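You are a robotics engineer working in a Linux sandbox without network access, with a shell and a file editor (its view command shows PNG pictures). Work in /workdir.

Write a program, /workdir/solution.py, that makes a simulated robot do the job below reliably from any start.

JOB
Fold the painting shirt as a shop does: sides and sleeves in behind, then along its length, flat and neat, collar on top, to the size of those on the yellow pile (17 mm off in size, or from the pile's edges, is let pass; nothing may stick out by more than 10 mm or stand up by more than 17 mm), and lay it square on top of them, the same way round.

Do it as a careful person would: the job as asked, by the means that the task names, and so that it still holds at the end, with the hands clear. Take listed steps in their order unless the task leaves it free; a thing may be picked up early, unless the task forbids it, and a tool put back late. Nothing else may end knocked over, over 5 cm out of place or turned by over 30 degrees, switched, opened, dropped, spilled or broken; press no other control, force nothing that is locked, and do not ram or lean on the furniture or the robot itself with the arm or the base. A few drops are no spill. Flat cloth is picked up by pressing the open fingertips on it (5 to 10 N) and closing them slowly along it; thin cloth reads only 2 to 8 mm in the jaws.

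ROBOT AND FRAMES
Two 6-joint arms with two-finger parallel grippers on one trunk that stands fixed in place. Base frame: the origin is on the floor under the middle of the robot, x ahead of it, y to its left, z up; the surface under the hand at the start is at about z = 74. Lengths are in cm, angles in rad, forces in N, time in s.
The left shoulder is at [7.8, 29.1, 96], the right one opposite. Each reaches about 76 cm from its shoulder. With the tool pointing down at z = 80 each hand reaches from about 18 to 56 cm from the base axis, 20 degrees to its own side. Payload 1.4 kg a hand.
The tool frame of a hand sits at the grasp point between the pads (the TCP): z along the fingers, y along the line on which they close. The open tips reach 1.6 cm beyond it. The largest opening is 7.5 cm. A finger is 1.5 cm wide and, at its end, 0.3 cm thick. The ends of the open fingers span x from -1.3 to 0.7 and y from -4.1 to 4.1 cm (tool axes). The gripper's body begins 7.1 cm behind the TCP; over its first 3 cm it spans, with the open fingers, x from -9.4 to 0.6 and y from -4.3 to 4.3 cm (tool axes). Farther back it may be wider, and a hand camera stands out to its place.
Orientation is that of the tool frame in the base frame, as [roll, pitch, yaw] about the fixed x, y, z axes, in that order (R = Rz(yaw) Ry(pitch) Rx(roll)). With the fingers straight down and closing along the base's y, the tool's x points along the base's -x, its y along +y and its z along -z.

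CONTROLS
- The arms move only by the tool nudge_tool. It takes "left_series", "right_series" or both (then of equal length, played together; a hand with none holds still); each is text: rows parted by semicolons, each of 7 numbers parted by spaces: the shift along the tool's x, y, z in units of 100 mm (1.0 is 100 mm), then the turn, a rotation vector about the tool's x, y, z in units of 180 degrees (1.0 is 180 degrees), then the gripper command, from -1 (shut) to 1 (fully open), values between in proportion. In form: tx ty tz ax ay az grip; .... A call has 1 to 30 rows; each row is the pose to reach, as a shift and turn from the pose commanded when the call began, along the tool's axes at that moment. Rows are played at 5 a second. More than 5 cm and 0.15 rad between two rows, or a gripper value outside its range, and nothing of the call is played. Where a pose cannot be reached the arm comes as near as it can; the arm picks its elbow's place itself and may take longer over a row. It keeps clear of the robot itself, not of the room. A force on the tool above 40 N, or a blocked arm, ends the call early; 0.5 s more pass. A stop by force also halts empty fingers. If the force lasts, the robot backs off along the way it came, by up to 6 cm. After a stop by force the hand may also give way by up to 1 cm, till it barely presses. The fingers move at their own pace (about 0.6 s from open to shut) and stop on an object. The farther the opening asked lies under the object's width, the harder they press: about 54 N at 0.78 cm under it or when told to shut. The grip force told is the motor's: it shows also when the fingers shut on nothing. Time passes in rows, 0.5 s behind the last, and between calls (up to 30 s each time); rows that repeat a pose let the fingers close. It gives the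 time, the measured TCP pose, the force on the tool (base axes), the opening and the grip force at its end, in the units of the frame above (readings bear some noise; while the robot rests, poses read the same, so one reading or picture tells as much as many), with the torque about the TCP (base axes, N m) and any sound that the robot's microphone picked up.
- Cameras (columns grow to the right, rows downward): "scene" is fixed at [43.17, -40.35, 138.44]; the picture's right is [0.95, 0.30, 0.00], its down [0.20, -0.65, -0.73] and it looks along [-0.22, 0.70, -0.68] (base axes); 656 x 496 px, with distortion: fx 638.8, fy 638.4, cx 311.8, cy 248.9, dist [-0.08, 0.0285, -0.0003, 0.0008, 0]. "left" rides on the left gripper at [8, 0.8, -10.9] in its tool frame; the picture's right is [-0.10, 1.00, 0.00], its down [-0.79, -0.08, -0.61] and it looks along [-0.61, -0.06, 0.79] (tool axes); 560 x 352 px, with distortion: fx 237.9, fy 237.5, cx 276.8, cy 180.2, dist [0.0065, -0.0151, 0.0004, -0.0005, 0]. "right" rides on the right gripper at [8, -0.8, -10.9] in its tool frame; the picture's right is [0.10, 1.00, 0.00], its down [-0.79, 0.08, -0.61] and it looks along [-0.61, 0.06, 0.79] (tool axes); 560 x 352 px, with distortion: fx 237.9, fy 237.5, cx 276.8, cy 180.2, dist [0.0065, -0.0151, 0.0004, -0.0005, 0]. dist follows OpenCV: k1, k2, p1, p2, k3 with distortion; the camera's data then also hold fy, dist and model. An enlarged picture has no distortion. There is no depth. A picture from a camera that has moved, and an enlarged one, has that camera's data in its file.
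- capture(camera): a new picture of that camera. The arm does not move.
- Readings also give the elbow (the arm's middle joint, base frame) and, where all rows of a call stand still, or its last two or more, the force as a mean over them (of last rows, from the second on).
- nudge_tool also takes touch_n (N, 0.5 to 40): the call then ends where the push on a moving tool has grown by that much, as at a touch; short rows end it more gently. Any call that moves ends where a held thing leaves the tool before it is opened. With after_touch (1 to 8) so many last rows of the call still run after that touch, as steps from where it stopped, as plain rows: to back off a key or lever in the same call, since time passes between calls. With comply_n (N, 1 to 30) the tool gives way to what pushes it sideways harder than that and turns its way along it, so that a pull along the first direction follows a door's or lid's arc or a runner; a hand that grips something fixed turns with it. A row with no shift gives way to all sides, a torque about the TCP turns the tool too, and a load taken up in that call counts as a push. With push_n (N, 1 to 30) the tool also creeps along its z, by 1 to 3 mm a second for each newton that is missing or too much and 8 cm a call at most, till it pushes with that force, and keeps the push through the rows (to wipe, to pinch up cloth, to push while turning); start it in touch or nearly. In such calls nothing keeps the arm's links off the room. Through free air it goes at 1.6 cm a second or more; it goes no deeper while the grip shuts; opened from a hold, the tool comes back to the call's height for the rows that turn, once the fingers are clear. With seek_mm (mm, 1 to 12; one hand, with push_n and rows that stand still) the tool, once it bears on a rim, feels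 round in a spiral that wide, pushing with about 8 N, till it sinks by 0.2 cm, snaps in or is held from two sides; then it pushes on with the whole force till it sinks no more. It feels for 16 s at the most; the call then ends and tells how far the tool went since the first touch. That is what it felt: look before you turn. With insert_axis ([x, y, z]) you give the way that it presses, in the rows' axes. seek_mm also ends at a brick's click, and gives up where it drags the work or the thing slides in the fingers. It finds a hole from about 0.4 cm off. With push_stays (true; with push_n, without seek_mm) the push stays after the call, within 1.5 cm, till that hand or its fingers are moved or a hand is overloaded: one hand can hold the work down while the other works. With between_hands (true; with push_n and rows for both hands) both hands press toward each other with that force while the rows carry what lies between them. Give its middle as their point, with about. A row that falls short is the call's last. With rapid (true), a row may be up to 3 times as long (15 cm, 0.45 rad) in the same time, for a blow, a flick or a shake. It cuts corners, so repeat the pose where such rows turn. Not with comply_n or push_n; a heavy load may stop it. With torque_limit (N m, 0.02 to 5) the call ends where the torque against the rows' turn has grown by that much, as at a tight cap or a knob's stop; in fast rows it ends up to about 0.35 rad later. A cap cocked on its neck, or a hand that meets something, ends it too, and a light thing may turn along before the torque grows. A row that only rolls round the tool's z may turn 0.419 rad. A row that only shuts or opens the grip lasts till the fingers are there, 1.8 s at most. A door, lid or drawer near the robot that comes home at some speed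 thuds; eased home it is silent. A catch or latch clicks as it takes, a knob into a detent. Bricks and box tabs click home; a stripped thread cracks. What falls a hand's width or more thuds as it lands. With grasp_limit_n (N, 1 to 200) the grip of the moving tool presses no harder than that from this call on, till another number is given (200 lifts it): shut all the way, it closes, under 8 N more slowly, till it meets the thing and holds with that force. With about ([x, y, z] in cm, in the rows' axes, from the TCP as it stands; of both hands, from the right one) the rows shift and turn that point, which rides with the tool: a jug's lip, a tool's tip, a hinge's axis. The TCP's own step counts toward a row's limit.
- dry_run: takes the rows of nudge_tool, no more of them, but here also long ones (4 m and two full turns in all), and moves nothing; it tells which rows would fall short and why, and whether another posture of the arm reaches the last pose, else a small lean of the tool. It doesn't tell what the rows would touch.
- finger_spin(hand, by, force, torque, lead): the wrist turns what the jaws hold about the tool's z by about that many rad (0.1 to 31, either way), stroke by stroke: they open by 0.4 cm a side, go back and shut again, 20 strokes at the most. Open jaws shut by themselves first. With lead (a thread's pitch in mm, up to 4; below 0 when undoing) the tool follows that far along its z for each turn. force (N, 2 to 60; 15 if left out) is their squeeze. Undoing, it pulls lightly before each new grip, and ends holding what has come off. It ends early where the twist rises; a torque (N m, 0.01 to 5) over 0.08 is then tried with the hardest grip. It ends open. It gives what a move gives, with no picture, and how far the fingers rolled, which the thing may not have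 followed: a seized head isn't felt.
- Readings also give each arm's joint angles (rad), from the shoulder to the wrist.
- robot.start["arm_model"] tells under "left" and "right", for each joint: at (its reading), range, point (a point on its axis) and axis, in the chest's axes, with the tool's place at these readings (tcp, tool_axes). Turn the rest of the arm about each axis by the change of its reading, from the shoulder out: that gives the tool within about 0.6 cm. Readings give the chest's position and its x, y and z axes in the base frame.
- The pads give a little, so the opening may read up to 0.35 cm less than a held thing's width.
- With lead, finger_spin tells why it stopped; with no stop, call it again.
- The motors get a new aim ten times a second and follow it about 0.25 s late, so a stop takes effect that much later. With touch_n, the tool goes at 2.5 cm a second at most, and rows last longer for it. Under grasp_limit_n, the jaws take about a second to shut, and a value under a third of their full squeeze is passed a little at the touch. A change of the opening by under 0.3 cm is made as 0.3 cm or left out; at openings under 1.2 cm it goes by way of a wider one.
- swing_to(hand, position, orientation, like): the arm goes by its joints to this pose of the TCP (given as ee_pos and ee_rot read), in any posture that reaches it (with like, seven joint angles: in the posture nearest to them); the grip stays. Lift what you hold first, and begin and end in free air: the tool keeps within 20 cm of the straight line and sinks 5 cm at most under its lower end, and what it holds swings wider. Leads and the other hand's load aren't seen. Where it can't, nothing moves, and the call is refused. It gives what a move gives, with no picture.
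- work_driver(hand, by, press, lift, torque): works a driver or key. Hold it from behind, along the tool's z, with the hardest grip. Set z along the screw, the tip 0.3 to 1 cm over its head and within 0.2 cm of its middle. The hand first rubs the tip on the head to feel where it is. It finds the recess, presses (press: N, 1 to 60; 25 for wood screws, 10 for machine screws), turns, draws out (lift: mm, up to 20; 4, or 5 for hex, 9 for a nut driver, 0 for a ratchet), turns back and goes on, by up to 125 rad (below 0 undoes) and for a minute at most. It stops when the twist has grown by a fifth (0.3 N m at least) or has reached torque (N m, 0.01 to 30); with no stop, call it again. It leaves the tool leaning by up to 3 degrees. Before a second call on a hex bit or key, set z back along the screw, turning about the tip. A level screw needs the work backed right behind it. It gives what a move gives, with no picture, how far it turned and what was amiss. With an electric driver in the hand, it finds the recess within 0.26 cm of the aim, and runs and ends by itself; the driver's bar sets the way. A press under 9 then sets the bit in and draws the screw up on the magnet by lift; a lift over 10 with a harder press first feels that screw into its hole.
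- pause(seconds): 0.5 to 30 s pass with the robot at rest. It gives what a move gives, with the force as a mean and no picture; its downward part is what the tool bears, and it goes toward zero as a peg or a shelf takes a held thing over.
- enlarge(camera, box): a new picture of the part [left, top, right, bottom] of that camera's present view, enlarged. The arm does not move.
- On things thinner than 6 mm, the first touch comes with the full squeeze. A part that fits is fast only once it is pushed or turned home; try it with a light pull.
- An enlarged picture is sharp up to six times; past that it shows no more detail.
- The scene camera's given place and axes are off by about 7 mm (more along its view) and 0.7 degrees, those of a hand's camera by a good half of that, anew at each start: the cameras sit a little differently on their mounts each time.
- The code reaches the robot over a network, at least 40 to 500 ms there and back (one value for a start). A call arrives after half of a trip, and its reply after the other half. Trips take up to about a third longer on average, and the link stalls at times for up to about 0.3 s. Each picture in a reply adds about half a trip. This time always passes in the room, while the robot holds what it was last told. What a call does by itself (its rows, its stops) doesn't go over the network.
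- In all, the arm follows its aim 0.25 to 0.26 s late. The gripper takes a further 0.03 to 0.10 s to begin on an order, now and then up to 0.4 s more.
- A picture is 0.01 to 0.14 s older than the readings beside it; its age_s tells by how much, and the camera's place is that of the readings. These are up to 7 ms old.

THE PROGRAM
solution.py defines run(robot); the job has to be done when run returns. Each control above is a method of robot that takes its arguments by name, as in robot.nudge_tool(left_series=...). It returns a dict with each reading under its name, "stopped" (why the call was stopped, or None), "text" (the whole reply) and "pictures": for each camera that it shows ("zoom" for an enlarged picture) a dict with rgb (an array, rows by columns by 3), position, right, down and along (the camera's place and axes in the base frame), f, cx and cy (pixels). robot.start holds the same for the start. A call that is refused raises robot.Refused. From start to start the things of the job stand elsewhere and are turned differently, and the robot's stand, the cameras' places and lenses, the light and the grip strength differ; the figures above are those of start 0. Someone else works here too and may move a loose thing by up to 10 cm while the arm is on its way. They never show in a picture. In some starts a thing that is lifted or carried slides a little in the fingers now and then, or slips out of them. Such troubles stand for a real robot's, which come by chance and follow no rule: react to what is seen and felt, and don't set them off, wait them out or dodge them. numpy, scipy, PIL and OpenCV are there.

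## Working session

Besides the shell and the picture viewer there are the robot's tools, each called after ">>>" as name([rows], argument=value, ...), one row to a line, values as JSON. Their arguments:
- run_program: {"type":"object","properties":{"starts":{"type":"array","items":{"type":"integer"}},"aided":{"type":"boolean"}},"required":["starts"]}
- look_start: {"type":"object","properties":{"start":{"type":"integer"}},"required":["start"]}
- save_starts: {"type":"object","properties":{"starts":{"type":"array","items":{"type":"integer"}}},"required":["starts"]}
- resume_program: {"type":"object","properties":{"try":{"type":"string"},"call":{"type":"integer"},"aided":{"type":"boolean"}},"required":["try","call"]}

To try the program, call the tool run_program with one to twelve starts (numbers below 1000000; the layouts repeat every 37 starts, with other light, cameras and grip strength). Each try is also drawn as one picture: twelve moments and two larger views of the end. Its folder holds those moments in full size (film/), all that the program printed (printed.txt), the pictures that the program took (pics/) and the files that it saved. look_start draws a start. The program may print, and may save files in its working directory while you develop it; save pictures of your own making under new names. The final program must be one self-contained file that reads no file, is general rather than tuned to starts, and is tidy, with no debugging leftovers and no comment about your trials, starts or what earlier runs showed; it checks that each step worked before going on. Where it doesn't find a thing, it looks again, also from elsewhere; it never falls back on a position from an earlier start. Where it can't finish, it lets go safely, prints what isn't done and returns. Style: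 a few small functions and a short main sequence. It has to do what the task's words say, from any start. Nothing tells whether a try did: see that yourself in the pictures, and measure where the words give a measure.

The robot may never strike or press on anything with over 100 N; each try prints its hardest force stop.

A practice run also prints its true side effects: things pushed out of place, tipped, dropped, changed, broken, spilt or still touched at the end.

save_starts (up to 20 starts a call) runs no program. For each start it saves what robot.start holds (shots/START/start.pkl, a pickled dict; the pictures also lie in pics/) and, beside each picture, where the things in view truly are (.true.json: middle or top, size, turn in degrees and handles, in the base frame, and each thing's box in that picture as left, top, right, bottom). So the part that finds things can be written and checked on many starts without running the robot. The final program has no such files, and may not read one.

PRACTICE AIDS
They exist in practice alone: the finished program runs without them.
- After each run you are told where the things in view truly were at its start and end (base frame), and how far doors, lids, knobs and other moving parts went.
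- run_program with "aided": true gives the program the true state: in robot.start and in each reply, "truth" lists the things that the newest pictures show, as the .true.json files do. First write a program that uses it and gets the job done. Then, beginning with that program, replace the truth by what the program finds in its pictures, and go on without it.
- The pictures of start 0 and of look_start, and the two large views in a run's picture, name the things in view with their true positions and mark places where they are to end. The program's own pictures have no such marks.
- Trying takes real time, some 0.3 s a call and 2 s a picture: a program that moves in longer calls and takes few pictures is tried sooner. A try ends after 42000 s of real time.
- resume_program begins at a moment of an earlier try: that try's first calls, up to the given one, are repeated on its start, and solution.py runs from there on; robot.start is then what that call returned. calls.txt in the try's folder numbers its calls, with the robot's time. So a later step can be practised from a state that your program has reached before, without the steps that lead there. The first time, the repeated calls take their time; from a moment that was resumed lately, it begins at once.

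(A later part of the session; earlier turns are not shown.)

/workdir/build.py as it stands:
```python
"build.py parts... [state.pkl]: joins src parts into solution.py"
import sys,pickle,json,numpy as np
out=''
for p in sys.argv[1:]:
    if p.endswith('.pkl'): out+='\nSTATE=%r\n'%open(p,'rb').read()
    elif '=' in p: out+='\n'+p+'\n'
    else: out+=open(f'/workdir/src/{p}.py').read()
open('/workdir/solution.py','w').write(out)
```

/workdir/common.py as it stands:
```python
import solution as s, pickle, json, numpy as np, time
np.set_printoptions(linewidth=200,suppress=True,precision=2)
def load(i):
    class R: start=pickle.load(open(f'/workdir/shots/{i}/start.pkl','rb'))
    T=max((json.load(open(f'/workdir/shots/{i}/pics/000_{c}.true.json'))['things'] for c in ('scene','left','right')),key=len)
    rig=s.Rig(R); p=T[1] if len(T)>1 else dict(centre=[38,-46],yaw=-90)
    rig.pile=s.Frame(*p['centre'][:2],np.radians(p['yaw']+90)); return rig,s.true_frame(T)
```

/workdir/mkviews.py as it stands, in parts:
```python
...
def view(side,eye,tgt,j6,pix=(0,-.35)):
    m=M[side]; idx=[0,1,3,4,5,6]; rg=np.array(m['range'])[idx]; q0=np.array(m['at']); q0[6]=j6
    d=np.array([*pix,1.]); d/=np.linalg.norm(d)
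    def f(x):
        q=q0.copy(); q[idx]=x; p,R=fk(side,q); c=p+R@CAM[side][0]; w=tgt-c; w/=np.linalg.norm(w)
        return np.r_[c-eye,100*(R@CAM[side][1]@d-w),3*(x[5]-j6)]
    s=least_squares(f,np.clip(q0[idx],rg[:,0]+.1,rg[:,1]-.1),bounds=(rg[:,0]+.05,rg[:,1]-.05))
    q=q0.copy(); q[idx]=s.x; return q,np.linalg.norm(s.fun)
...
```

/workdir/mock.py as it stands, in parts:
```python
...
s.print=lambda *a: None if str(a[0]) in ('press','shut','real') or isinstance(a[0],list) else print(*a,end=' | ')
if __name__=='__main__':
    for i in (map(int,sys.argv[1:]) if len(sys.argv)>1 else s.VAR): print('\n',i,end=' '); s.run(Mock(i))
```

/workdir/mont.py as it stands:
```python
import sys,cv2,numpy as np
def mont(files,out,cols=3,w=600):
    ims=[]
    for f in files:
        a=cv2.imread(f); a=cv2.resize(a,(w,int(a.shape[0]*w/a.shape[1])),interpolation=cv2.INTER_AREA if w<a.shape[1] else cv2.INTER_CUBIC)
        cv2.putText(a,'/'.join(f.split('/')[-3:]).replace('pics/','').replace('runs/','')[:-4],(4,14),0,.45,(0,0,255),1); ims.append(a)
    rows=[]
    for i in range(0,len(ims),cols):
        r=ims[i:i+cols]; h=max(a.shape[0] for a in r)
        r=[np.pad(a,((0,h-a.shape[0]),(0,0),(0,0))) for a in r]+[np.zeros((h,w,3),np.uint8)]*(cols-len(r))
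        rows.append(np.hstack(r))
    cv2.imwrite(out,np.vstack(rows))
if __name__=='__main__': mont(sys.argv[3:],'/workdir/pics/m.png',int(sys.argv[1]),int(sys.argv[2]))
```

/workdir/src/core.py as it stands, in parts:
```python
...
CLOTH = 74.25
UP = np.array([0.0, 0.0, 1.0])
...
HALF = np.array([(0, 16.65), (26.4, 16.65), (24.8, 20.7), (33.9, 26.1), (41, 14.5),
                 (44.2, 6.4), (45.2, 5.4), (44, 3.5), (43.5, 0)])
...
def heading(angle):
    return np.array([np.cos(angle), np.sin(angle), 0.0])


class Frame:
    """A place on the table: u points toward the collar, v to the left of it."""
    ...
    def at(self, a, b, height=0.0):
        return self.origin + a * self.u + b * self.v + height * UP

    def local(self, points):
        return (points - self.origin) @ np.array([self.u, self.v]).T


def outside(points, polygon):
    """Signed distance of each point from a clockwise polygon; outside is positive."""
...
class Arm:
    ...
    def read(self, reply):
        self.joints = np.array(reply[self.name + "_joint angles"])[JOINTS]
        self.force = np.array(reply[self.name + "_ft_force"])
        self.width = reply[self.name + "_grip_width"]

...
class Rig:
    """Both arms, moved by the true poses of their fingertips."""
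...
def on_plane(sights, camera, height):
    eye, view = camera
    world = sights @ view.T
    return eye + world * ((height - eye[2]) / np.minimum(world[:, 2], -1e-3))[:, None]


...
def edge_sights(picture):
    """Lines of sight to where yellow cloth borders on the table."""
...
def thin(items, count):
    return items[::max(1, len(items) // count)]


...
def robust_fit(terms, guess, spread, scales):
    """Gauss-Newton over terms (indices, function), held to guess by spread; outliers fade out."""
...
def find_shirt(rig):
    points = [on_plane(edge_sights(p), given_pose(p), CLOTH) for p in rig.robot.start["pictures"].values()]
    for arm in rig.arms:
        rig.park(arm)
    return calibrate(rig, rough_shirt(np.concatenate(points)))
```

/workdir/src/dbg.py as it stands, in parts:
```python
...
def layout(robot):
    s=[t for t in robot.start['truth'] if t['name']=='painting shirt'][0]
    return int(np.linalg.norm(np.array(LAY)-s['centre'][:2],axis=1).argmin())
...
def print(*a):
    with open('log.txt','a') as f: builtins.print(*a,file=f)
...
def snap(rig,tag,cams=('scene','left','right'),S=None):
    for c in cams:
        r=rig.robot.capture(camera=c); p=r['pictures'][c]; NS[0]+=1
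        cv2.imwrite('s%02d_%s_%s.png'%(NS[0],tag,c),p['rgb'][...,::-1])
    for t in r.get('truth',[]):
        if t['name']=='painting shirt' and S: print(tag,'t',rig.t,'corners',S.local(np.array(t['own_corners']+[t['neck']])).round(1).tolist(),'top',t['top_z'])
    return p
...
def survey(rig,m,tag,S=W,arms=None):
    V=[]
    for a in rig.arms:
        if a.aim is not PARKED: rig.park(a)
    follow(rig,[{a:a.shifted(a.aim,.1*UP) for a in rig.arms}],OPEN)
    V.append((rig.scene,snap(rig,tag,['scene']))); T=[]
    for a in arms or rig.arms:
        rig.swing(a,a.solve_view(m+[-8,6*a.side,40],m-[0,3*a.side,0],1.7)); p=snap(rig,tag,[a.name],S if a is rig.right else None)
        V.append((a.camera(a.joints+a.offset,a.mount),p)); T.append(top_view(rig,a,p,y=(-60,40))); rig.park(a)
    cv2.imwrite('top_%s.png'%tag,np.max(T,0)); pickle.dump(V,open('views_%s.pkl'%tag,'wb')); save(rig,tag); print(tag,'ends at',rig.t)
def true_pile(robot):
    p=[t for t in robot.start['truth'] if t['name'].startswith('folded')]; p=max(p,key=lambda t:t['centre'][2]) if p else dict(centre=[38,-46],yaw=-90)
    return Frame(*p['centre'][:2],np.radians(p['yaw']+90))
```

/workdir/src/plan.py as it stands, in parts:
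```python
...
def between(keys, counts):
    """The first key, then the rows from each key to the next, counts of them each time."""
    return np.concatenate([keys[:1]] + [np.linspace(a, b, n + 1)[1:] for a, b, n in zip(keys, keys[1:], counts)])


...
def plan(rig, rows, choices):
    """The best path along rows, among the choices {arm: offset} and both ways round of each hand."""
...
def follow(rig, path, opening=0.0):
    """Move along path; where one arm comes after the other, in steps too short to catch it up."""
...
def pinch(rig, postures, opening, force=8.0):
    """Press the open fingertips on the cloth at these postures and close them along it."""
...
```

```bash
cd /workdir && cat > src/see.py <<'E'


# --------------------------------------------------------------- measuring

def folded_outline(left, right):
    """The outline with each side either spread (None) or folded at (hem, shoulder) from the middle."""
    def half(fold):
        if fold is None:
            return HALF
        return np.r_[[(0, fold[0]), (44.2 - 0.395 * (fold[1] - 6.4), fold[1])], HALF[5:]]
    return np.r_[half(left), (half(right)[:-1] * [1, -1])[::-1]]


def edge_points(views, height):
    return np.concatenate([thin(on_plane(edge_sights(picture), camera, height), 500) for camera, picture in views])


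def fit_outline(points, shape, guess, spread):
    """Fit x, y, angle and the further values that shape takes; also gives each point's miss."""
    def miss(x):
        return outside(Frame(*x[:3]).local(points), shape(x[3:]))
    points = points[miss(np.array(guess)) < 6]
    x = robust_fit([(np.arange(len(guess)), miss)], np.array(guess), np.array(spread), (4, 3, 2, 1, 1, 0.5, 0.5))
    return Frame(*x[:3]), x[3:], miss(x)


def measure_folds(rig, views, shirt, sides):
    """Where the shirt lies, and how far each folded side's edge is from its middle."""
    def shape(x):
        folds = dict(zip(sides, x.reshape(-1, 2)))
        return folded_outline(folds.get(1), folds.get(-1))
    points = edge_points(views, CLOTH + 0.2)
    points = points[(abs(rig.pile.local(points)) > [13.5, 11.5]).any(1) & (points[:, 0] > 15)]
    count = 2 * len(sides)
    shirt, edges, miss = fit_outline(points, shape, [*shirt.origin[:2], shirt.angle] + [9.45] * count,
                                     [5, 5, 0.2] + [2] * count)
    print('folds', shirt.origin[:2].round(1), np.degrees(shirt.angle).round(1), edges.round(1), np.percentile(miss, [2, 25, 75, 98]).round(1))  #DEBUG
    return shirt, dict(zip(sides, edges.reshape(-1, 2)))
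E
python - <<'E'
s=open('src/dbg.py').read()
s=s.replace("print(tag,'ends at',rig.t)","print(tag,'ends at',rig.t); return V[1:]")
open('src/dbg.py','w').write(s)
E
cat > src/e6.py <<'E'
def work_place(S,side):
    m=S.at(21.5,0); ang=np.clip(S.angle,.17,.26); x=max(m[0]-4,min(m[0],43))
    T=Frame(*(np.array([x,9+.8*(x-43),0])-21.5*heading(ang))[:2],ang)
    drag=min(side*(T.at(a,0)-S.at(a,0))[1] for a in (0,43))
    return Frame(T.origin[0],T.origin[1]+side*max(0,2-drag),ang)
def side_rows(S,T,side,b,tilt,end,top):
    keys=np.array([[*F.at(0,side*(b-d),h),F.angle,-side*t] for F,d,h,t in
        ((S,0,0,0),(S,2,5,0),(S,11,top-2,0),(T,16,top,0),(T,15.5,14.5,0),(T,6,5.5,tilt*.7),(T,end,1.2,tilt),(T,end-2,4,tilt),(T,end-2,10,tilt/2))])
    return between(keys,[2,4,2+int(np.linalg.norm(keys[3,:3]-keys[2,:3])/4),1,5,3,2,2])
def side_fold(rig,P,w,F):
    pinch(rig,P[0],w,F)
    follow(rig,P[1:-4]); print([a.width for a in rig.arms]); follow(rig,P[-5:],2.5)
def length_fold(rig,S,edges,E,z,w,F,inset):
    e={s:edges[s].mean() for s in edges}; ang=S.angle+(np.diff(edges[1])-np.diff(edges[-1]))[0]/86
    c=S.at(21,(e[1]-e[-1])/2); b=(e[1]+e[-1])/2-inset; A=E.angle-np.pi/2; A0=ang-np.pi/2
    def k(d,h,t): return [*E.at(d-11.45,0,h+z),A,t]
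    keys=np.array([[*c,A0,0],[*(c+8*UP),A0,0],[*(c+(23+z)*UP),A0,0],k(22,23,0),k(20,18,0),k(7,6,.2),k(2.7,2,.3),k(.7,5,.3),k(.7,10,.2)])
    P=plan(rig,between(keys,[3,5,12,2,6,3,2,2]),[{rig.left:-b,rig.right:b}])
    pinch(rig,P[0],w,F); snap(rig,'Cpin',['left','right'])
    follow(rig,P[1:21]); snap(rig,'Cup'); print([a.width for a in rig.arms])
    follow(rig,P[21:-4]); snap(rig,'Cdn'); follow(rig,P[-5:],3)
# side: opening, force, b, tilt, end, top | length: opening, force, inset, lateral offset from the pile
VAR={0:(4,8,9,.4,0,18, 4.5,9,1.5,0),23:(4,8,9,0,0,18, 4.5,9,1,0),34:(4,8,9,.4,.7,18, 4.5,12,1.5,0),7:(3.4,8,9,.2,0,18, 3.5,9,1.3,0),
     31:(4,8,9,.2,0,17, 4.5,9,1.3,10),32:(4,8,9,0,.7,18, 5.5,9,1.3,23),22:(4,8,9,.2,-.5,18, 4.5,6,1.3,10),9:(4,8,9,.2,0,19, 4.5,9,2,5),
     6:(4,6,9,.2,0,18, 4.5,9,1,23),3:(4,10,9,.2,0,18, 4.5,9,1.3,23),8:(4.5,8,9,.4,0,18, 5,9,1.3,14),35:(4,8,9,.2,0,18, 4.5,9,1.3,5)}
def run(robot):
    rig=Rig(robot); v=VAR.get(layout(robot),VAR[32]); print(v); t=time.time(); rig.pile=p=true_pile(robot)
    S=find_shirt(rig); ends=[{rig.left:39.8,rig.right:2.8},{rig.left:2.8,rig.right:39.8}]
    try:
        survey(rig,p.at(0,0,4),'P',arms=[rig.right])
        side=-1 if S.origin[1]>13 and S.origin[0]<26 else 1
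        T=work_place(S,side); print('T',side,T.origin[:2].round(1),np.degrees(T.angle).round(1))
        side_fold(rig,plan(rig,side_rows(S,T,side,v[2],v[3],2,v[5]),ends),*v[:2])
        S,e=measure_folds(rig,survey(rig,T.at(22,0),'A',T),T,[side])
        side_fold(rig,plan(rig,side_rows(S,S,-side,*v[2:6]),ends),*v[:2])
        S,e=measure_folds(rig,survey(rig,S.at(22,0),'B',S),S,[1,-1])
        E=Frame(*p.at(0,v[9])[:2],p.angle) if v[9]<20 else Frame(38,p.origin[1]+28,p.angle)
        length_fold(rig,S,e,E,4.2*(v[9]<20),*v[6:9]); survey(rig,E.at(0,0),'C',p,arms=[rig.right])
    except (Failed,robot.Refused) as e: print('FAIL',e)
    print('real',time.time()-t)
E
sed -i 's/^if __name__/s.measure_folds=lambda rig,v,S,sides:(S,{k:np.array([9.45,9.45]) for k in sides})\nif __name__/' mock.py
sed -i "s/'gap', np.round(\[\(.*\) for p in path\[::4\]\]))/'gap', np.min([\1 for p in path]).round(1))/" src/plan.py
python build.py core plan see dbg e6 && export OMP_NUM_THREADS=1 && (python mock.py $(seq 0 18) > m1.txt & python mock.py $(seq 19 36) > m2.txt; wait; cat m1.txt m2.txt | sed 's/([^)]*)//; s/plan//g')
python - <<'E'
from common import *
for i,t,sd in ((14,'A',[1]),(23,'A',[1]),(32,'A',[1]),(8,'A',[1]),(8,'B',[1,-1])):
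    rig,S=load(i); s.print=print; s.measure_folds(rig,pickle.load(open(f'runs/014_start{i}/views_{t}.pkl','rb'))[1:],S,sd)
E
```

```text
 0  | T 1 [22.2  5.9] 14.9 |  1 0.7 1.2 19 1.0 gap 4.3 |  1 0.8 1.2 9 0.9 gap 5.3 |  3 1.9 1.9 20 1.7 gap 2.2 | 
 1  | T 1 [19.2  3.3] 9.7 |  2 1.1 1.1 6 0.5 gap 3.9 |  2 0.7 1.1 9 0.6 gap 5.4 |  2 0.6 0.9 25 0.7 gap 6.1 | 
 2  | T 1 [21.8  5.4] 9.7 |  2 0.9 1.0 22 0.7 gap 5.1 |  2 0.9 1.3 9 0.7 gap 5.0 |  2 0.6 0.9 31 0.9 gap 5.1 | 
 3  | T 1 [20.7  4.5] 9.7 |  3 0.9 1.1 6 0.8 gap 5.0 |  2 0.8 1.2 9 0.8 gap 5.2 |  1 0.9 1.1 20 0.8 gap 6.4 | 
 4  | T 1 [24.8 16.6] 9.7 |  1 2.8 2.8 0 1.3 gap 2.1 |  2 1.0 1.9 10 0.8 gap 2.2 |  4 0.6 1.0 20 1.0 gap 5.3 | 
 5  | T 1 [25.5  8.3] 9.7 |  2 1.3 1.4 6 0.9 gap 3.3 |  2 1.1 1.5 9 0.9 gap 4.6 |  4 0.6 1.4 20 0.8 gap 6.5 | 
 6  | T 1 [21.8  8.1] 9.7 |  2 1.4 1.4 4 1.3 gap 2.2 |  1 0.8 1.4 9 0.8 gap 4.6 |  3 0.5 0.7 20 0.6 gap 7.0 | 
 7  | T -1 [21.6  2.4] 9.7 |  3 1.1 1.6 22 1.4 gap 3.2 |  2 0.8 1.1 22 0.8 gap 4.9 |  2 0.6 1.7 35 1.6 gap 6.3 | 
 8  | T 1 [22.2  3.5] 14.9 |  1 0.3 1.1 23 0.8 gap 4.5 |  1 0.7 1.1 9 1.0 gap 5.6 |  2 0.8 3.1 20 0.6 gap 5.0 | 
 9  | T 1 [21.8 10.4] 9.7 |  2 1.6 1.6 0 1.2 gap 2.6 |  1 0.9 1.5 9 0.7 gap 4.5 |  3 0.7 1.1 20 0.9 gap 5.7 | 
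 10  | T 1 [21.   6.6] 9.7 |  2 1.3 1.3 5 0.7 gap 2.7 |  2 0.8 1.3 9 0.7 gap 5.0 |  3 0.6 0.9 31 0.9 gap 5.5 | 
 11  | T 1 [21.8 11. ] 9.7 |  1 1.4 1.4 0 1.2 gap 2.7 |  2 0.9 1.5 9 1.1 gap 4.7 |  3 0.6 0.7 31 0.7 gap 6.9 | 
 12  | T 1 [19.7  6.8] 9.7 |  2 1.3 1.4 3 1.2 gap 3.4 |  2 0.7 1.3 9 0.6 gap 5.2 |  2 1.3 1.3 0 0.6 gap 2.2 | 
 13  | T 1 [22.3  5.7] 9.7 |  2 1.0 1.2 21 1.0 gap 4.5 |  1 0.9 1.3 9 0.7 gap 4.9 |  2 0.6 0.9 31 0.9 gap 5.4 | 
 14  | T 1 [21.9  4.9] 11.1 |  1 0.8 1.0 22 0.6 gap 5.5 |  1 0.8 1.2 9 0.7 gap 5.2 |  2 0.6 1.3 20 0.7 gap 6.3 | 
 15  | T 1 [21.8  5.4] 9.7 |  2 1.1 1.1 0 0.7 gap 3.9 |  1 0.9 1.3 9 0.7 gap 5.1 |  2 0.6 1.0 31 1.0 gap 5.1 | 
 16  | T 1 [21.8  5.4] 9.7 |  2 1.1 1.1 21 1.1 gap 4.6 |  1 0.9 1.3 9 0.7 gap 5.0 |  2 0.6 1.2 31 1.2 gap 4.3 | 
 17  | T 1 [22.2  3.5] 14.9 |  1 0.5 0.9 22 0.5 gap 5.8 |  1 0.7 1.1 9 0.6 gap 5.6 |  2 0.9 1.2 20 0.9 gap 4.9 | 
 18  | T 1 [25.5 10.8] 9.7 |  2 1.2 1.5 22 1.1 gap 3.5 |  2 1.2 1.4 10 0.8 gap 3.4 |  4 0.6 0.6 33 0.6 gap 7.4 | 
 19  | T 1 [24.1  7.2] 9.7 |  2 1.0 1.3 21 0.9 gap 4.4 |  2 1.0 1.4 9 0.8 gap 4.8 |  2 0.6 0.9 31 0.9 gap 5.5 | 
 20  | T -1 [19.4  3.2] 9.7 |  2 0.9 1.4 22 1.1 gap 4.2 |  1 0.6 0.9 22 0.5 gap 5.5 |  3 0.6 1.1 31 1.1 gap 5.0 | 
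 21  | T 1 [24.3  5.1] 14.9 |  2 1.0 1.0 21 0.7 gap 5.3 |  1 0.8 1.2 9 0.7 gap 5.4 |  3 0.6 1.0 33 1.0 gap 5.5 | 
 22  | T 1 [21.8  5.3] 9.9 |  2 0.8 1.1 22 0.9 gap 4.8 |  1 0.9 1.3 9 0.8 gap 5.0 |  2 0.8 1.7 20 1.0 gap 5.1 | 
 23  | T 1 [21.   4.8] 9.7 |  2 0.8 1.0 21 0.7 gap 5.4 |  2 0.8 1.2 9 0.7 gap 5.1 |  2 0.5 1.2 31 1.2 gap 6.0 | 
 24  | T 1 [22.2  3.5] 14.9 |  1 0.7 0.9 21 0.5 gap 5.8 |  1 0.7 1.1 9 0.6 gap 5.6 |  2 0.9 0.9 0 0.8 gap 6.0 | 
 25  | T 1 [20.4  3.4] 11.8 |  1 0.6 0.9 8 0.5 gap 5.8 |  2 0.7 1.1 9 0.6 gap 5.4 |  1 0.9 0.9 0 0.8 gap 5.9 | 
 26  | T 1 [20.5  5.6] 9.7 |  3 1.4 1.4 0 1.1 gap 2.4 |  3 1.5 1.5 0 1.2 gap 2.2 |  1 0.6 0.9 31 0.9 gap 5.4 | 
 27  | T 1 [21.8  5.4] 9.7 |  2 1.1 1.1 21 1.1 gap 4.7 |  1 0.9 1.3 9 0.7 gap 5.1 |  2 0.6 0.8 20 0.7 gap 6.7 | 
 28  | T 1 [20.8 10. ] 9.7 |  2 1.6 1.6 0 0.8 gap 2.2 |  1 0.8 1.5 9 0.8 gap 4.9 |  3 0.6 0.9 31 0.9 gap 5.5 | 
 29  | T 1 [21.4  3.7] 13.0 |  1 0.6 0.9 21 0.6 gap 5.7 |  1 0.7 1.1 9 0.6 gap 5.4 |  2 0.6 1.4 31 1.4 gap 4.4 | 
 30  | T 1 [20.5  4.3] 9.7 |  3 1.2 1.2 0 0.6 gap 3.5 |  2 0.8 1.2 9 0.7 gap 5.4 |  1 0.7 1.0 31 1.0 gap 5.1 | 
 31  | T 1 [21.8  5.4] 9.7 |  2 1.2 1.3 21 1.1 gap 4.0 |  1 0.9 1.3 9 0.9 gap 5.2 |  2 0.6 1.0 20 0.6 gap 7.0 | 
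 32  | T 1 [21.9  4.7] 11.4 |  1 0.8 1.0 21 0.6 gap 5.6 |  2 1.2 1.2 0 0.7 gap 4.1 |  2 0.8 1.4 20 0.8 gap 6.4 | 
 33  | T 1 [21.8  5.4] 9.7 |  2 0.9 1.1 6 0.7 gap 5.3 |  1 0.9 1.3 9 0.7 gap 5.2 |  2 0.6 1.1 31 1.1 gap 5.0 | 
 34  | T 1 [21.   7.8] 13.4 |  1 0.7 1.4 19 1.1 gap 4.0 |  1 0.7 1.3 9 0.8 gap 5.2 |  3 0.7 1.8 20 1.0 gap 5.5 | 
 35  | T 1 [26.5  6.9] 14.9 |  2 1.0 1.2 22 0.9 gap 4.3 |  2 1.0 1.3 9 0.9 gap 5.1 |  4 0.6 1.6 20 0.6 gap 7.1 | 
 36  | T 1 [23.3 11.4] 9.7 |  1 1.6 1.6 0 1.1 gap 2.2 |  2 1.1 1.6 9 0.8 gap 4.4 |  4 0.6 1.0 31 1.0 gap 5.8 | folds [24.5 -2.8] 8.4 [6.6 8.2] [-0.6 -0.4  0.1  5.6]
folds [21.7  0.8] 6.9 [5.2 7.9] [-1.2 -0.4  0.1  0.8]
folds [21.7 -2.6] 10.8 [5.6 5.5] [-0.8 -0.4  0.1  0.6]
folds [26.1 -6.3] 21.9 [5.2 8.7] [-0.9 -0.2  0.3  1.2]
folds [27. -6.] 22.7 [ 7.4  6.1 11.3  7. ] [-3.1 -0.3  0.2  1.5]
```

>>> run_program(starts=[0,23,34,7,31,32,22,9,6,3,8,35], aided=true)

```text
start 0: the program ran to its end; ended at 133 s after 101 calls; force stops 0; side effects: none; picture: runs/016_start0/film.png
truly, at the start (base frame, cm): painting shirt middle [44.9, 9.9, 74.2], its own corners (two of the hem, then the upper outer ends) [[18.2, 20.0, 74.2], [26.8, -12.2, 74.2], [62.5, -11.6, 74.3], [49.5, 37.2, 74.3]], the middle of its top edge [64.5, 15.1, 74.2], 100% lying open; folded painting shirt middle [33.4, -36.1, 77.1], turned -114.0 degrees; folded painting shirt middle [34.3, -35.6, 75.0], turned -116.0 degrees
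truly, at the end (base frame, cm): painting shirt middle [32.6, -35.9, 79.7], its own corners (two of the hem, then the upper outer ends) [[43.1, -36.1, 79.0], [31.7, -49.0, 74.2], [39.8, -40.9, 78.3], [35.8, -38.2, 78.9]], the middle of its top edge [43.1, -39.1, 78.9], 29% lying open; folded painting shirt middle [33.3, -36.1, 77.1], turned -114.0 degrees; folded painting shirt middle [34.3, -35.6, 75.0], turned -116.0 degrees

start 23: the program ran to its end; ended at 161 s after 102 calls; force stops 0; side effects: none; picture: runs/016_start23/film.png
truly, at the start (base frame, cm): painting shirt middle [43.9, 2.6, 74.2], its own corners (two of the hem, then the upper outer ends) [[18.6, 15.8, 74.2], [23.3, -17.1, 74.2], [58.8, -20.8, 74.3], [51.7, 29.2, 74.3]], the middle of its top edge [64.0, 5.5, 74.2], 100% lying open; folded painting shirt middle [31.0, -32.4, 77.1], turned -90.0 degrees; folded painting shirt middle [32.0, -32.1, 75.0], turned -92.0 degrees
truly, at the end (base frame, cm): painting shirt middle [31.4, -31.7, 79.5], its own corners (two of the hem, then the upper outer ends) [[38.9, -26.1, 78.6], [37.2, -39.8, 78.3], [38.5, -35.4, 78.4], [36.8, -32.0, 78.5]], the middle of its top edge [43.0, -30.7, 77.5], 33% lying open; folded painting shirt middle [31.0, -32.4, 77.1], turned -90.0 degrees; folded painting shirt middle [32.0, -32.1, 75.0], turned -92.0 degrees

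start 34: the program ran to its end; ended at 149 s after 102 calls; force stops 0; side effects: none; picture: runs/016_start34/film.png
truly, at the start (base frame, cm): painting shirt middle [43.5, 11.2, 74.2], its own corners (two of the hem, then the upper outer ends) [[17.1, 22.0, 74.2], [24.8, -10.4, 74.2], [60.5, -10.8, 74.3], [48.8, 38.4, 74.3]], the middle of its top edge [63.2, 15.8, 74.2], 100% lying open; folded painting shirt middle [34.5, -37.1, 77.1], turned -106.0 degrees; folded painting shirt middle [35.5, -37.1, 75.0], turned -108.0 degrees
truly, at the end (base frame, cm): painting shirt middle [34.6, -37.1, 79.4], its own corners (two of the hem, then the upper outer ends) [[44.7, -34.2, 78.8], [34.4, -47.3, 74.2], [40.1, -44.0, 78.3], [43.1, -37.7, 78.6]], the middle of its top edge [46.0, -38.5, 78.5], 32% lying open; folded painting shirt middle [34.5, -37.1, 77.1], turned -106.0 degrees; folded painting shirt middle [35.5, -37.1, 75.0], turned -108.0 degrees

start 7: the program ran to its end; ended at 121 s after 101 calls; force stops 0; side effects: none; picture: runs/016_start7/film.png
truly, at the start (base frame, cm): painting shirt middle [44.4, 13.0, 74.2], its own corners (two of the hem, then the upper outer ends) [[22.4, 31.1, 74.2], [20.2, -2.1, 74.2], [54.2, -13.0, 74.3], [57.5, 37.4, 74.3]], the middle of its top edge [64.6, 11.6, 74.2], 100% lying open; folded painting shirt middle [32.8, -21.8, 77.1], turned -91.0 degrees; folded painting shirt middle [33.8, -21.6, 75.0], turned -94.0 degrees
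truly, at the end (base frame, cm): painting shirt middle [34.0, -20.6, 79.2], its own corners (two of the hem, then the upper outer ends) [[39.8, -11.9, 74.2], [39.0, -29.8, 78.3], [40.3, -29.2, 78.6], [41.9, -17.2, 78.2]], the middle of its top edge [45.3, -18.3, 77.6], 34% lying open; folded painting shirt middle [32.8, -21.8, 77.1], turned -91.0 degrees; folded painting shirt middle [33.8, -21.6, 75.0], turned -94.0 degrees

start 31: the program ran to its end; ended at 132 s after 100 calls; force stops 0; side effects: none; picture: runs/016_start31/film.png
truly, at the start (base frame, cm): painting shirt middle [46.0, 4.4, 74.2], its own corners (two of the hem, then the upper outer ends) [[21.5, 19.0, 74.2], [24.4, -14.2, 74.2], [59.6, -19.8, 74.3], [55.3, 30.5, 74.3]], the middle of its top edge [66.2, 6.1, 74.2], 100% lying open; folded painting shirt middle [37.5, -32.8, 77.1], turned -84.0 degrees; folded painting shirt middle [38.7, -32.0, 75.0], turned -87.0 degrees
truly, at the end (base frame, cm): painting shirt middle [35.6, -23.1, 77.6], its own corners (two of the hem, then the upper outer ends) [[41.5, -17.7, 74.2], [42.5, -32.9, 79.1], [44.2, -24.7, 78.6], [43.0, -22.7, 77.6]], the middle of its top edge [47.4, -21.8, 75.1], 32% lying open; folded painting shirt middle [37.5, -32.8, 77.1], turned -84.0 degrees; folded painting shirt middle [38.7, -32.0, 75.0], turned -87.0 degrees

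start 32: the program ran to its end; ended at 141 s after 105 calls; force stops 0; side effects: none; picture: runs/016_start32/film.png
truly, at the start (base frame, cm): painting shirt middle [45.7, 1.2, 74.2], its own corners (two of the hem, then the upper outer ends) [[19.7, 13.0, 74.2], [26.3, -19.7, 74.2], [61.9, -21.2, 74.3], [51.9, 28.2, 74.2]], the middle of its top edge [65.6, 5.2, 74.2], 100% lying open; folded painting shirt middle [33.0, -45.5, 77.1], turned -117.0 degrees; folded painting shirt middle [33.8, -45.1, 75.0], turned -119.0 degrees
truly, at the end (base frame, cm): painting shirt middle [38.6, -16.2, 75.4], its own corners (two of the hem, then the upper outer ends) [[47.6, -14.4, 74.5], [39.8, -27.4, 74.5], [44.5, -23.5, 74.1], [43.5, -20.6, 74.3]], the middle of its top edge [49.8, -18.8, 74.2], 31% lying open; folded painting shirt middle [33.0, -45.5, 77.1], turned -117.0 degrees; folded painting shirt middle [33.8, -45.1, 75.0], turned -119.0 degrees

start 22: the program ran to its end; ended at 168 s after 101 calls; force stops 0; side effects: none; picture: runs/016_start22/film.png
truly, at the start (base frame, cm): painting shirt middle [45.9, 0.9, 74.2], its own corners (two of the hem, then the upper outer ends) [[20.2, 13.3, 74.2], [26.0, -19.5, 74.2], [61.5, -22.0, 74.3], [52.9, 27.7, 74.3]], the middle of its top edge [65.9, 4.4, 74.2], 100% lying open; folded painting shirt middle [32.9, -40.6, 77.1], turned -112.0 degrees; folded painting shirt middle [33.8, -40.2, 75.0], turned -115.0 degrees
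truly, at the end (base frame, cm): painting shirt middle [36.5, -31.4, 77.6], its own corners (two of the hem, then the upper outer ends) [[44.3, -26.8, 74.2], [38.9, -43.3, 78.3], [43.3, -38.5, 78.3], [42.0, -33.3, 75.5]], the middle of its top edge [47.6, -33.1, 74.9], 32% lying open; folded painting shirt middle [32.9, -40.6, 77.1], turned -112.0 degrees; folded painting shirt middle [33.8, -40.2, 75.0], turned -115.0 degrees

start 9: the program ran to its end; ended at 173 s after 100 calls; force stops 0; side effects: none; picture: runs/016_start9/film.png
truly, at the start (base frame, cm): painting shirt middle [44.8, 6.5, 74.2], its own corners (two of the hem, then the upper outer ends) [[23.1, 25.0, 74.2], [20.4, -8.2, 74.2], [54.2, -19.5, 74.3], [58.3, 30.8, 74.3]], the middle of its top edge [65.0, 4.9, 74.2], 100% lying open; folded painting shirt middle [33.3, -33.7, 77.1], turned -81.0 degrees; folded painting shirt middle [34.4, -32.6, 75.0], turned -84.0 degrees
truly, at the end (base frame, cm): painting shirt middle [32.3, -28.8, 78.6], its own corners (two of the hem, then the upper outer ends) [[39.1, -21.2, 74.3], [40.3, -39.5, 79.5], [38.3, -27.6, 78.5], [38.7, -23.6, 78.6]], the middle of its top edge [43.4, -28.0, 78.3], 30% lying open; folded painting shirt middle [33.3, -33.7, 77.1], turned -81.0 degrees; folded painting shirt middle [34.4, -32.6, 75.0], turned -84.0 degrees

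start 6: the program ran to its end; ended at 135 s after 101 calls; force stops 0; side effects: none; picture: runs/016_start6/film.png
truly, at the start (base frame, cm): painting shirt middle [46.9, 5.5, 74.2], its own corners (two of the hem, then the upper outer ends) [[24.2, 22.7, 74.2], [23.3, -10.5, 74.2], [57.7, -20.0, 74.3], [59.0, 30.4, 74.3]], the middle of its top edge [67.2, 5.0, 74.2], 100% lying open; folded painting shirt middle [44.1, -38.4, 77.1], turned -95.0 degrees; folded painting shirt middle [45.1, -38.5, 75.0], turned -97.0 degrees
truly, at the end (base frame, cm): painting shirt middle [37.7, -10.1, 75.3], its own corners (two of the hem, then the upper outer ends) [[45.9, 2.1, 75.0], [45.3, -18.7, 74.8], [45.2, -12.5, 74.4], [43.3, -9.4, 74.6]], the middle of its top edge [48.8, -11.1, 74.2], 33% lying open; folded painting shirt middle [44.1, -38.4, 77.1], turned -95.0 degrees; folded painting shirt middle [45.1, -38.5, 75.0], turned -97.0 degrees

start 3: the program ran to its end; ended at 140 s after 102 calls; force stops 0; side effects: none; picture: runs/016_start3/film.png
truly, at the start (base frame, cm): painting shirt middle [43.5, -10.2, 74.2], its own corners (two of the hem, then the upper outer ends) [[19.5, 5.2, 74.2], [21.3, -28.1, 74.2], [56.4, -34.7, 74.3], [53.6, 15.7, 74.3]], the middle of its top edge [63.8, -9.0, 74.2], 100% lying open; folded painting shirt middle [36.2, -46.3, 77.1], turned -106.0 degrees; folded painting shirt middle [37.2, -46.2, 75.0], turned -108.0 degrees
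truly, at the end (base frame, cm): painting shirt middle [36.7, -18.3, 75.5], its own corners (two of the hem, then the upper outer ends) [[44.0, -16.3, 74.2], [40.1, -28.7, 74.1], [44.3, -21.7, 74.1], [40.9, -22.0, 74.5]], the middle of its top edge [47.6, -20.0, 74.2], 30% lying open; folded painting shirt middle [36.2, -46.3, 77.1], turned -106.0 degrees; folded painting shirt middle [37.2, -46.2, 75.0], turned -108.0 degrees

start 8: the program ran to its end; ended at 182 s after 102 calls; force stops 0; side effects: none; picture: runs/016_start8/film.png
truly, at the start (base frame, cm): painting shirt middle [47.2, 1.3, 74.2], its own corners (two of the hem, then the upper outer ends) [[19.1, 6.1, 74.2], [33.6, -23.8, 74.2], [68.5, -16.4, 74.3], [46.5, 29.0, 74.3]], the middle of its top edge [65.4, 10.1, 74.2], 100% lying open; folded painting shirt middle [34.0, -45.3, 77.1], turned -120.0 degrees; folded painting shirt middle [34.8, -45.0, 75.0], turned -123.0 degrees
truly, at the end (base frame, cm): painting shirt middle [40.3, -31.4, 76.7], its own corners (two of the hem, then the upper outer ends) [[49.1, -30.6, 74.4], [41.6, -44.0, 79.3], [45.7, -39.7, 76.3], [44.6, -35.6, 74.5]], the middle of its top edge [50.3, -37.1, 74.2], 29% lying open; folded painting shirt middle [34.0, -45.3, 77.1], turned -120.0 degrees; folded painting shirt middle [34.8, -45.0, 75.0], turned -123.0 degrees

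start 35: the program ran to its end; ended at 131 s after 102 calls; force stops 0; side effects: none; picture: runs/016_start35/film.png
truly, at the start (base frame, cm): painting shirt middle [52.8, 6.2, 74.2], its own corners (two of the hem, then the upper outer ends) [[26.0, 15.8, 74.2], [35.1, -16.2, 74.2], [70.7, -15.0, 74.3], [56.9, 33.6, 74.3]], the middle of its top edge [72.3, 11.7, 74.2], 100% lying open; folded painting shirt middle [39.8, -34.8, 77.1], turned -102.0 degrees; folded painting shirt middle [40.8, -35.0, 75.0], turned -105.0 degrees
truly, at the end (base frame, cm): painting shirt middle [40.8, -29.8, 79.0], its own corners (two of the hem, then the upper outer ends) [[49.5, -26.0, 75.5], [44.4, -39.8, 78.3], [48.3, -34.0, 78.2], [45.4, -33.8, 79.3]], the middle of its top edge [52.3, -31.9, 77.7], 29% lying open; folded painting shirt middle [39.8, -34.8, 77.1], turned -102.0 degrees; folded painting shirt middle [40.8, -35.0, 75.0], turned -105.0 degrees
```

```bash
cd /workdir && cat > crop.py <<'E'
"crop.py RUN TAG [cols] [size]: top views round the cloth, one per start"
import sys,glob,pickle,cv2,numpy as np,solution as s
run,tag=sys.argv[1:3]; cols=int(sys.argv[3]) if len(sys.argv)>3 else 6; ims=[]
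for f in sorted(glob.glob(f'/workdir/runs/{run}_start*/views_{tag}.pkl')):
    (eye,view),p=pickle.load(open(f,'rb'))[-1]; t=f.split('_')[-1][:-4]; big=t[0] in 'AB'; z=74.4 if big else 78.2
    d=view@[0,-.36,1]; m=eye+d*(74-eye[2])/d[2]-[0,3,0]; hx,hy,k=(27,20,7.5) if big else (17,17,13)
    a,b=np.meshgrid(m[0]-np.arange(-hx,hx,1/k),m[1]-np.arange(-hy,hy,1/k),indexing='ij')
    Y=(np.stack([a,b,a*0+z],-1)-eye)@view; n=Y[...,:2]/np.maximum(Y[...,2:],1e-3); r=np.minimum((n*n).sum(-1),3); d=p['dist']; n=n*(1+d[0]*r+d[1]*r*r)[...,None]
    im=cv2.remap(p['rgb'][...,::-1].copy(),np.float32(n[...,0]*p['f']+p['cx']),np.float32(n[...,1]*p['fy']+p['cy']),cv2.INTER_CUBIC)
    cv2.putText(im,f.split('/')[-2]+' '+t,(4,14),0,.5,(0,0,255),1); ims.append(im)
ims+=[ims[0]*0]*(-len(ims)%cols)
cv2.imwrite('/workdir/pics/%s.png'%tag[0],np.vstack([np.hstack(ims[i:i+cols]) for i in range(0,len(ims),cols)]))
E
for s in 0 22 23 3 31 32 34 35 6 7 8 9; do echo "== $s" $(grep -E '^(folds|FAIL|\[|real|approach)' runs/016_start$s/log.txt | cut -c1-150) $(grep -c STOP runs/016_start$s/log.txt); done; python crop.py 016 B; python crop.py 016 C 4
```

```text
== 0 [0.28, 0.28] folds [22.3 7.5] 14.9 [8.7 7.6] [-0.9 -0.5 0.1 0.4] [0.3, 0.25] folds [22.7 5.4] 16.8 [9.3 7.2 9.1 8.4] [-1.2 -0.3 0.1 0.4] [0.45, 0.45] real 1230.338656425476 0
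== 22 [0.46, 0.32] folds [22.1 5. ] 11.2 [8.2 7.5] [-1. -0.4 0.1 1.1] [0.27, 0.32] folds [23.1 2.1] 11.4 [9.7 8.4 8.9 6.9] [-1.3 -0.4 0.2 1.1] [0.36, 0.34] real 1289.388158082962 0
== 23 [0.29, 0.32] folds [22.6 4.4] 11.7 [8.6 8.5] [-1.1 -0.4 0.1 1. ] [0.27, 0.27] folds [22.6 3. ] 12.0 [8.2 8.2 9.7 8.2] [-1.6 -0.3 0.2 1. ] [0.34, 0.21] real 1225.5025231838226 1
== 3 [0.38, 0.32] folds [21. 5.4] 9.4 [7.4 8. ] [-0.8 -0.4 0.1 0.7] [0.25, 0.21] folds [21.5 7.7] 5.9 [ 5.1 4.8 12.6 9.9] [-1.2 -0.3 0.2 0.8] [0.4, 0.34] real 1166.554193019867 0
== 31 [0.48, 0.32] folds [21.7 5.6] 9.0 [8.3 7.6] [-0.9 -0.5 0.2 5.2] [0.27, 0.31] folds [21.8 4.3] 8.5 [ 7.4 8. 10. 8.5] [-0.9 -0.3 0.2 4.7] [0.37, 0.39] real 1124.6812455654144 0
== 32 [0.34, 0.31] folds [21.9 5.3] 11.0 [7.6 7.7] [-1.2 -0.5 0.1 0.5] [0.31, 0.5] folds [22.2 6.6] 8.9 [ 6.4 6.3 10.6 9.7] [-1.4 -0.2 0.2 0.7] [0.56, 0.34] real 1418.7285628318787 0
== 34 [0.32, 0.32] folds [22.5 8.1] 13.3 [8.2 8.3] [-1. -0.5 0.1 0.8] [0.27, 0.3] folds [22.4 8.5] 12.5 [ 7.7 7.3 10.8 9.6] [-1.2 -0.4 0.1 1. ] [0.43, 0.43] real 1246.8274660110474 0
== 35 [0.32, 0.32] folds [26.9 7.1] 14.9 [8.3 8.2] [-0.6 -0.3 0.1 6. ] [0.32, 0.32] folds [27.4 4.3] 15.8 [8.4 8.5 7.8 8.2] [-0.9 -0.3 0.1 4.9] [0.4, 0.34] real 1134.3709843158722 0
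== 6 [0.32, 0.32] folds [22.3 8.3] 9.0 [8.9 9.2] [-1.3 -0.6 0.1 0.3] [0.28, 0.32] folds [22.5 9.7] 8.1 [ 7.3 6.7 12.3 11. ] [-2. -0.2 0.1 0.4] [0.35, 0.49] real 1114.3035888671875 0
== 7 [0.3, 0.27] folds [21.2 3. ] 9.2 [8.8 8.5] [-1. -0.3 0.1 0.5] [0.3, 0.27] folds [21.5 3.3] 11.3 [9.5 8.2 7.7 9.1] [-1.2 -0.3 0.1 0.4] [0.27, 0.19] real 905.033518075943 0
== 8 [0.36, 0.39] folds [22.8 4.2] 15.7 [7. 9.] [-1. -0.4 0.1 0.7] [0.34, 0.36] folds [22.9 2.7] 17.0 [7.4 8.8 9.7 8.9] [-1.3 -0.3 0.2 1. ] [0.42, 0.31] real 1499.0466556549072 0
== 9 [0.47, 0.31] folds [20.8 11.5] 9.4 [8.2 7.7] [-1.3 -0.4 0.2 1.3] [0.37, 0.4] folds [20. 11.9] 8.7 [ 6.6 6.1 11.2 8.7] [-1.3 -0.3 0.3 1.1] [0.43, 0.43] real 1446.0577375888824 0
```

View /workdir/pics/B.png

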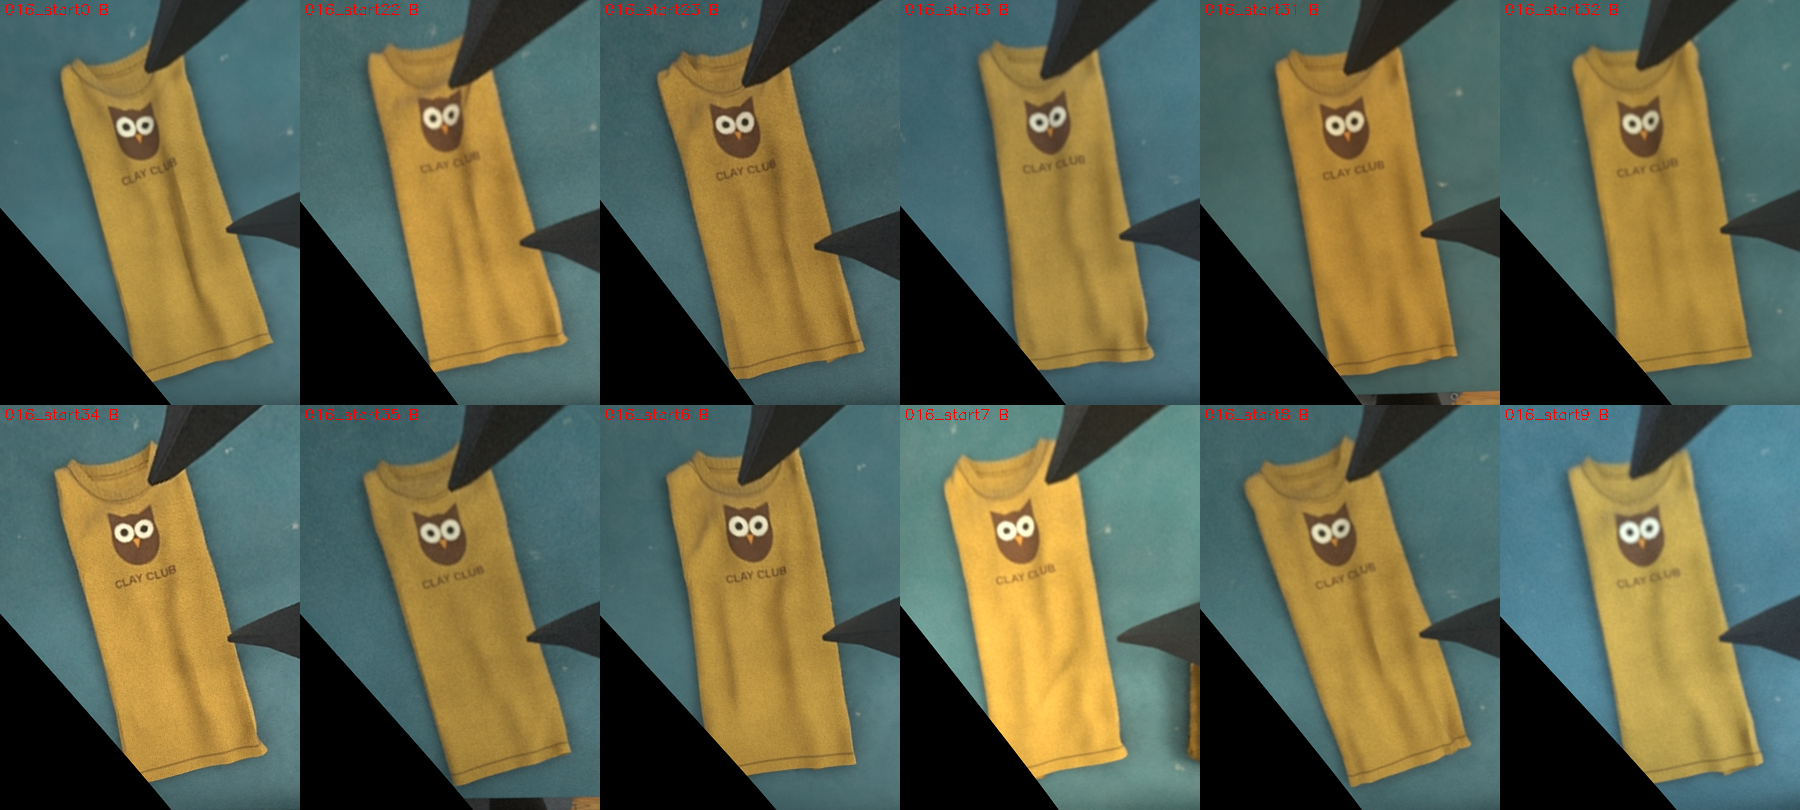

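View /workdir/pics/C.png

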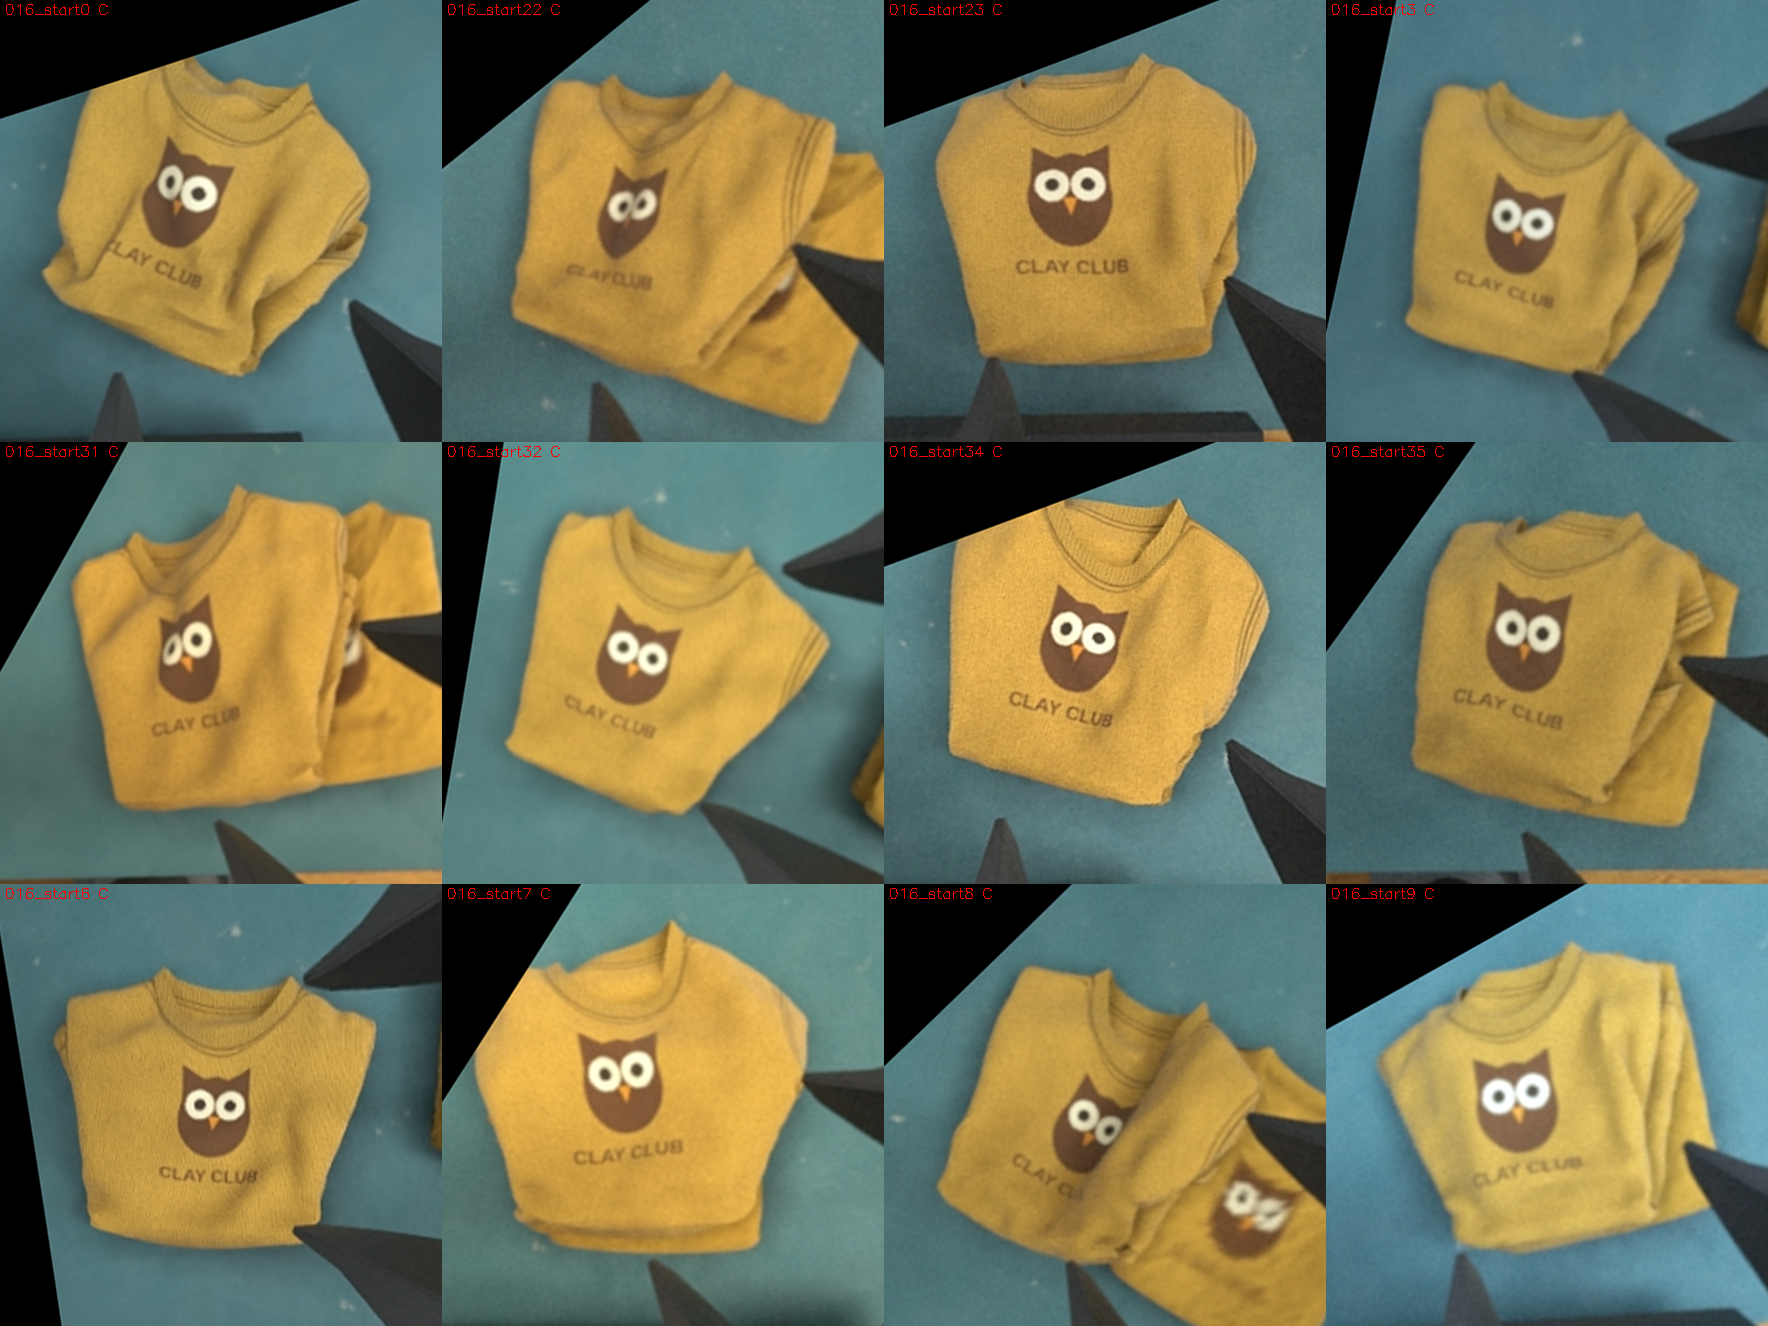

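```bash
cd /workdir && python mont.py 4 470 $(for s in 6 32 23; do ls runs/016_start$s/s*Cpin_right.png runs/016_start$s/s*Cup*.png; done)
```

```text
(no output)
```

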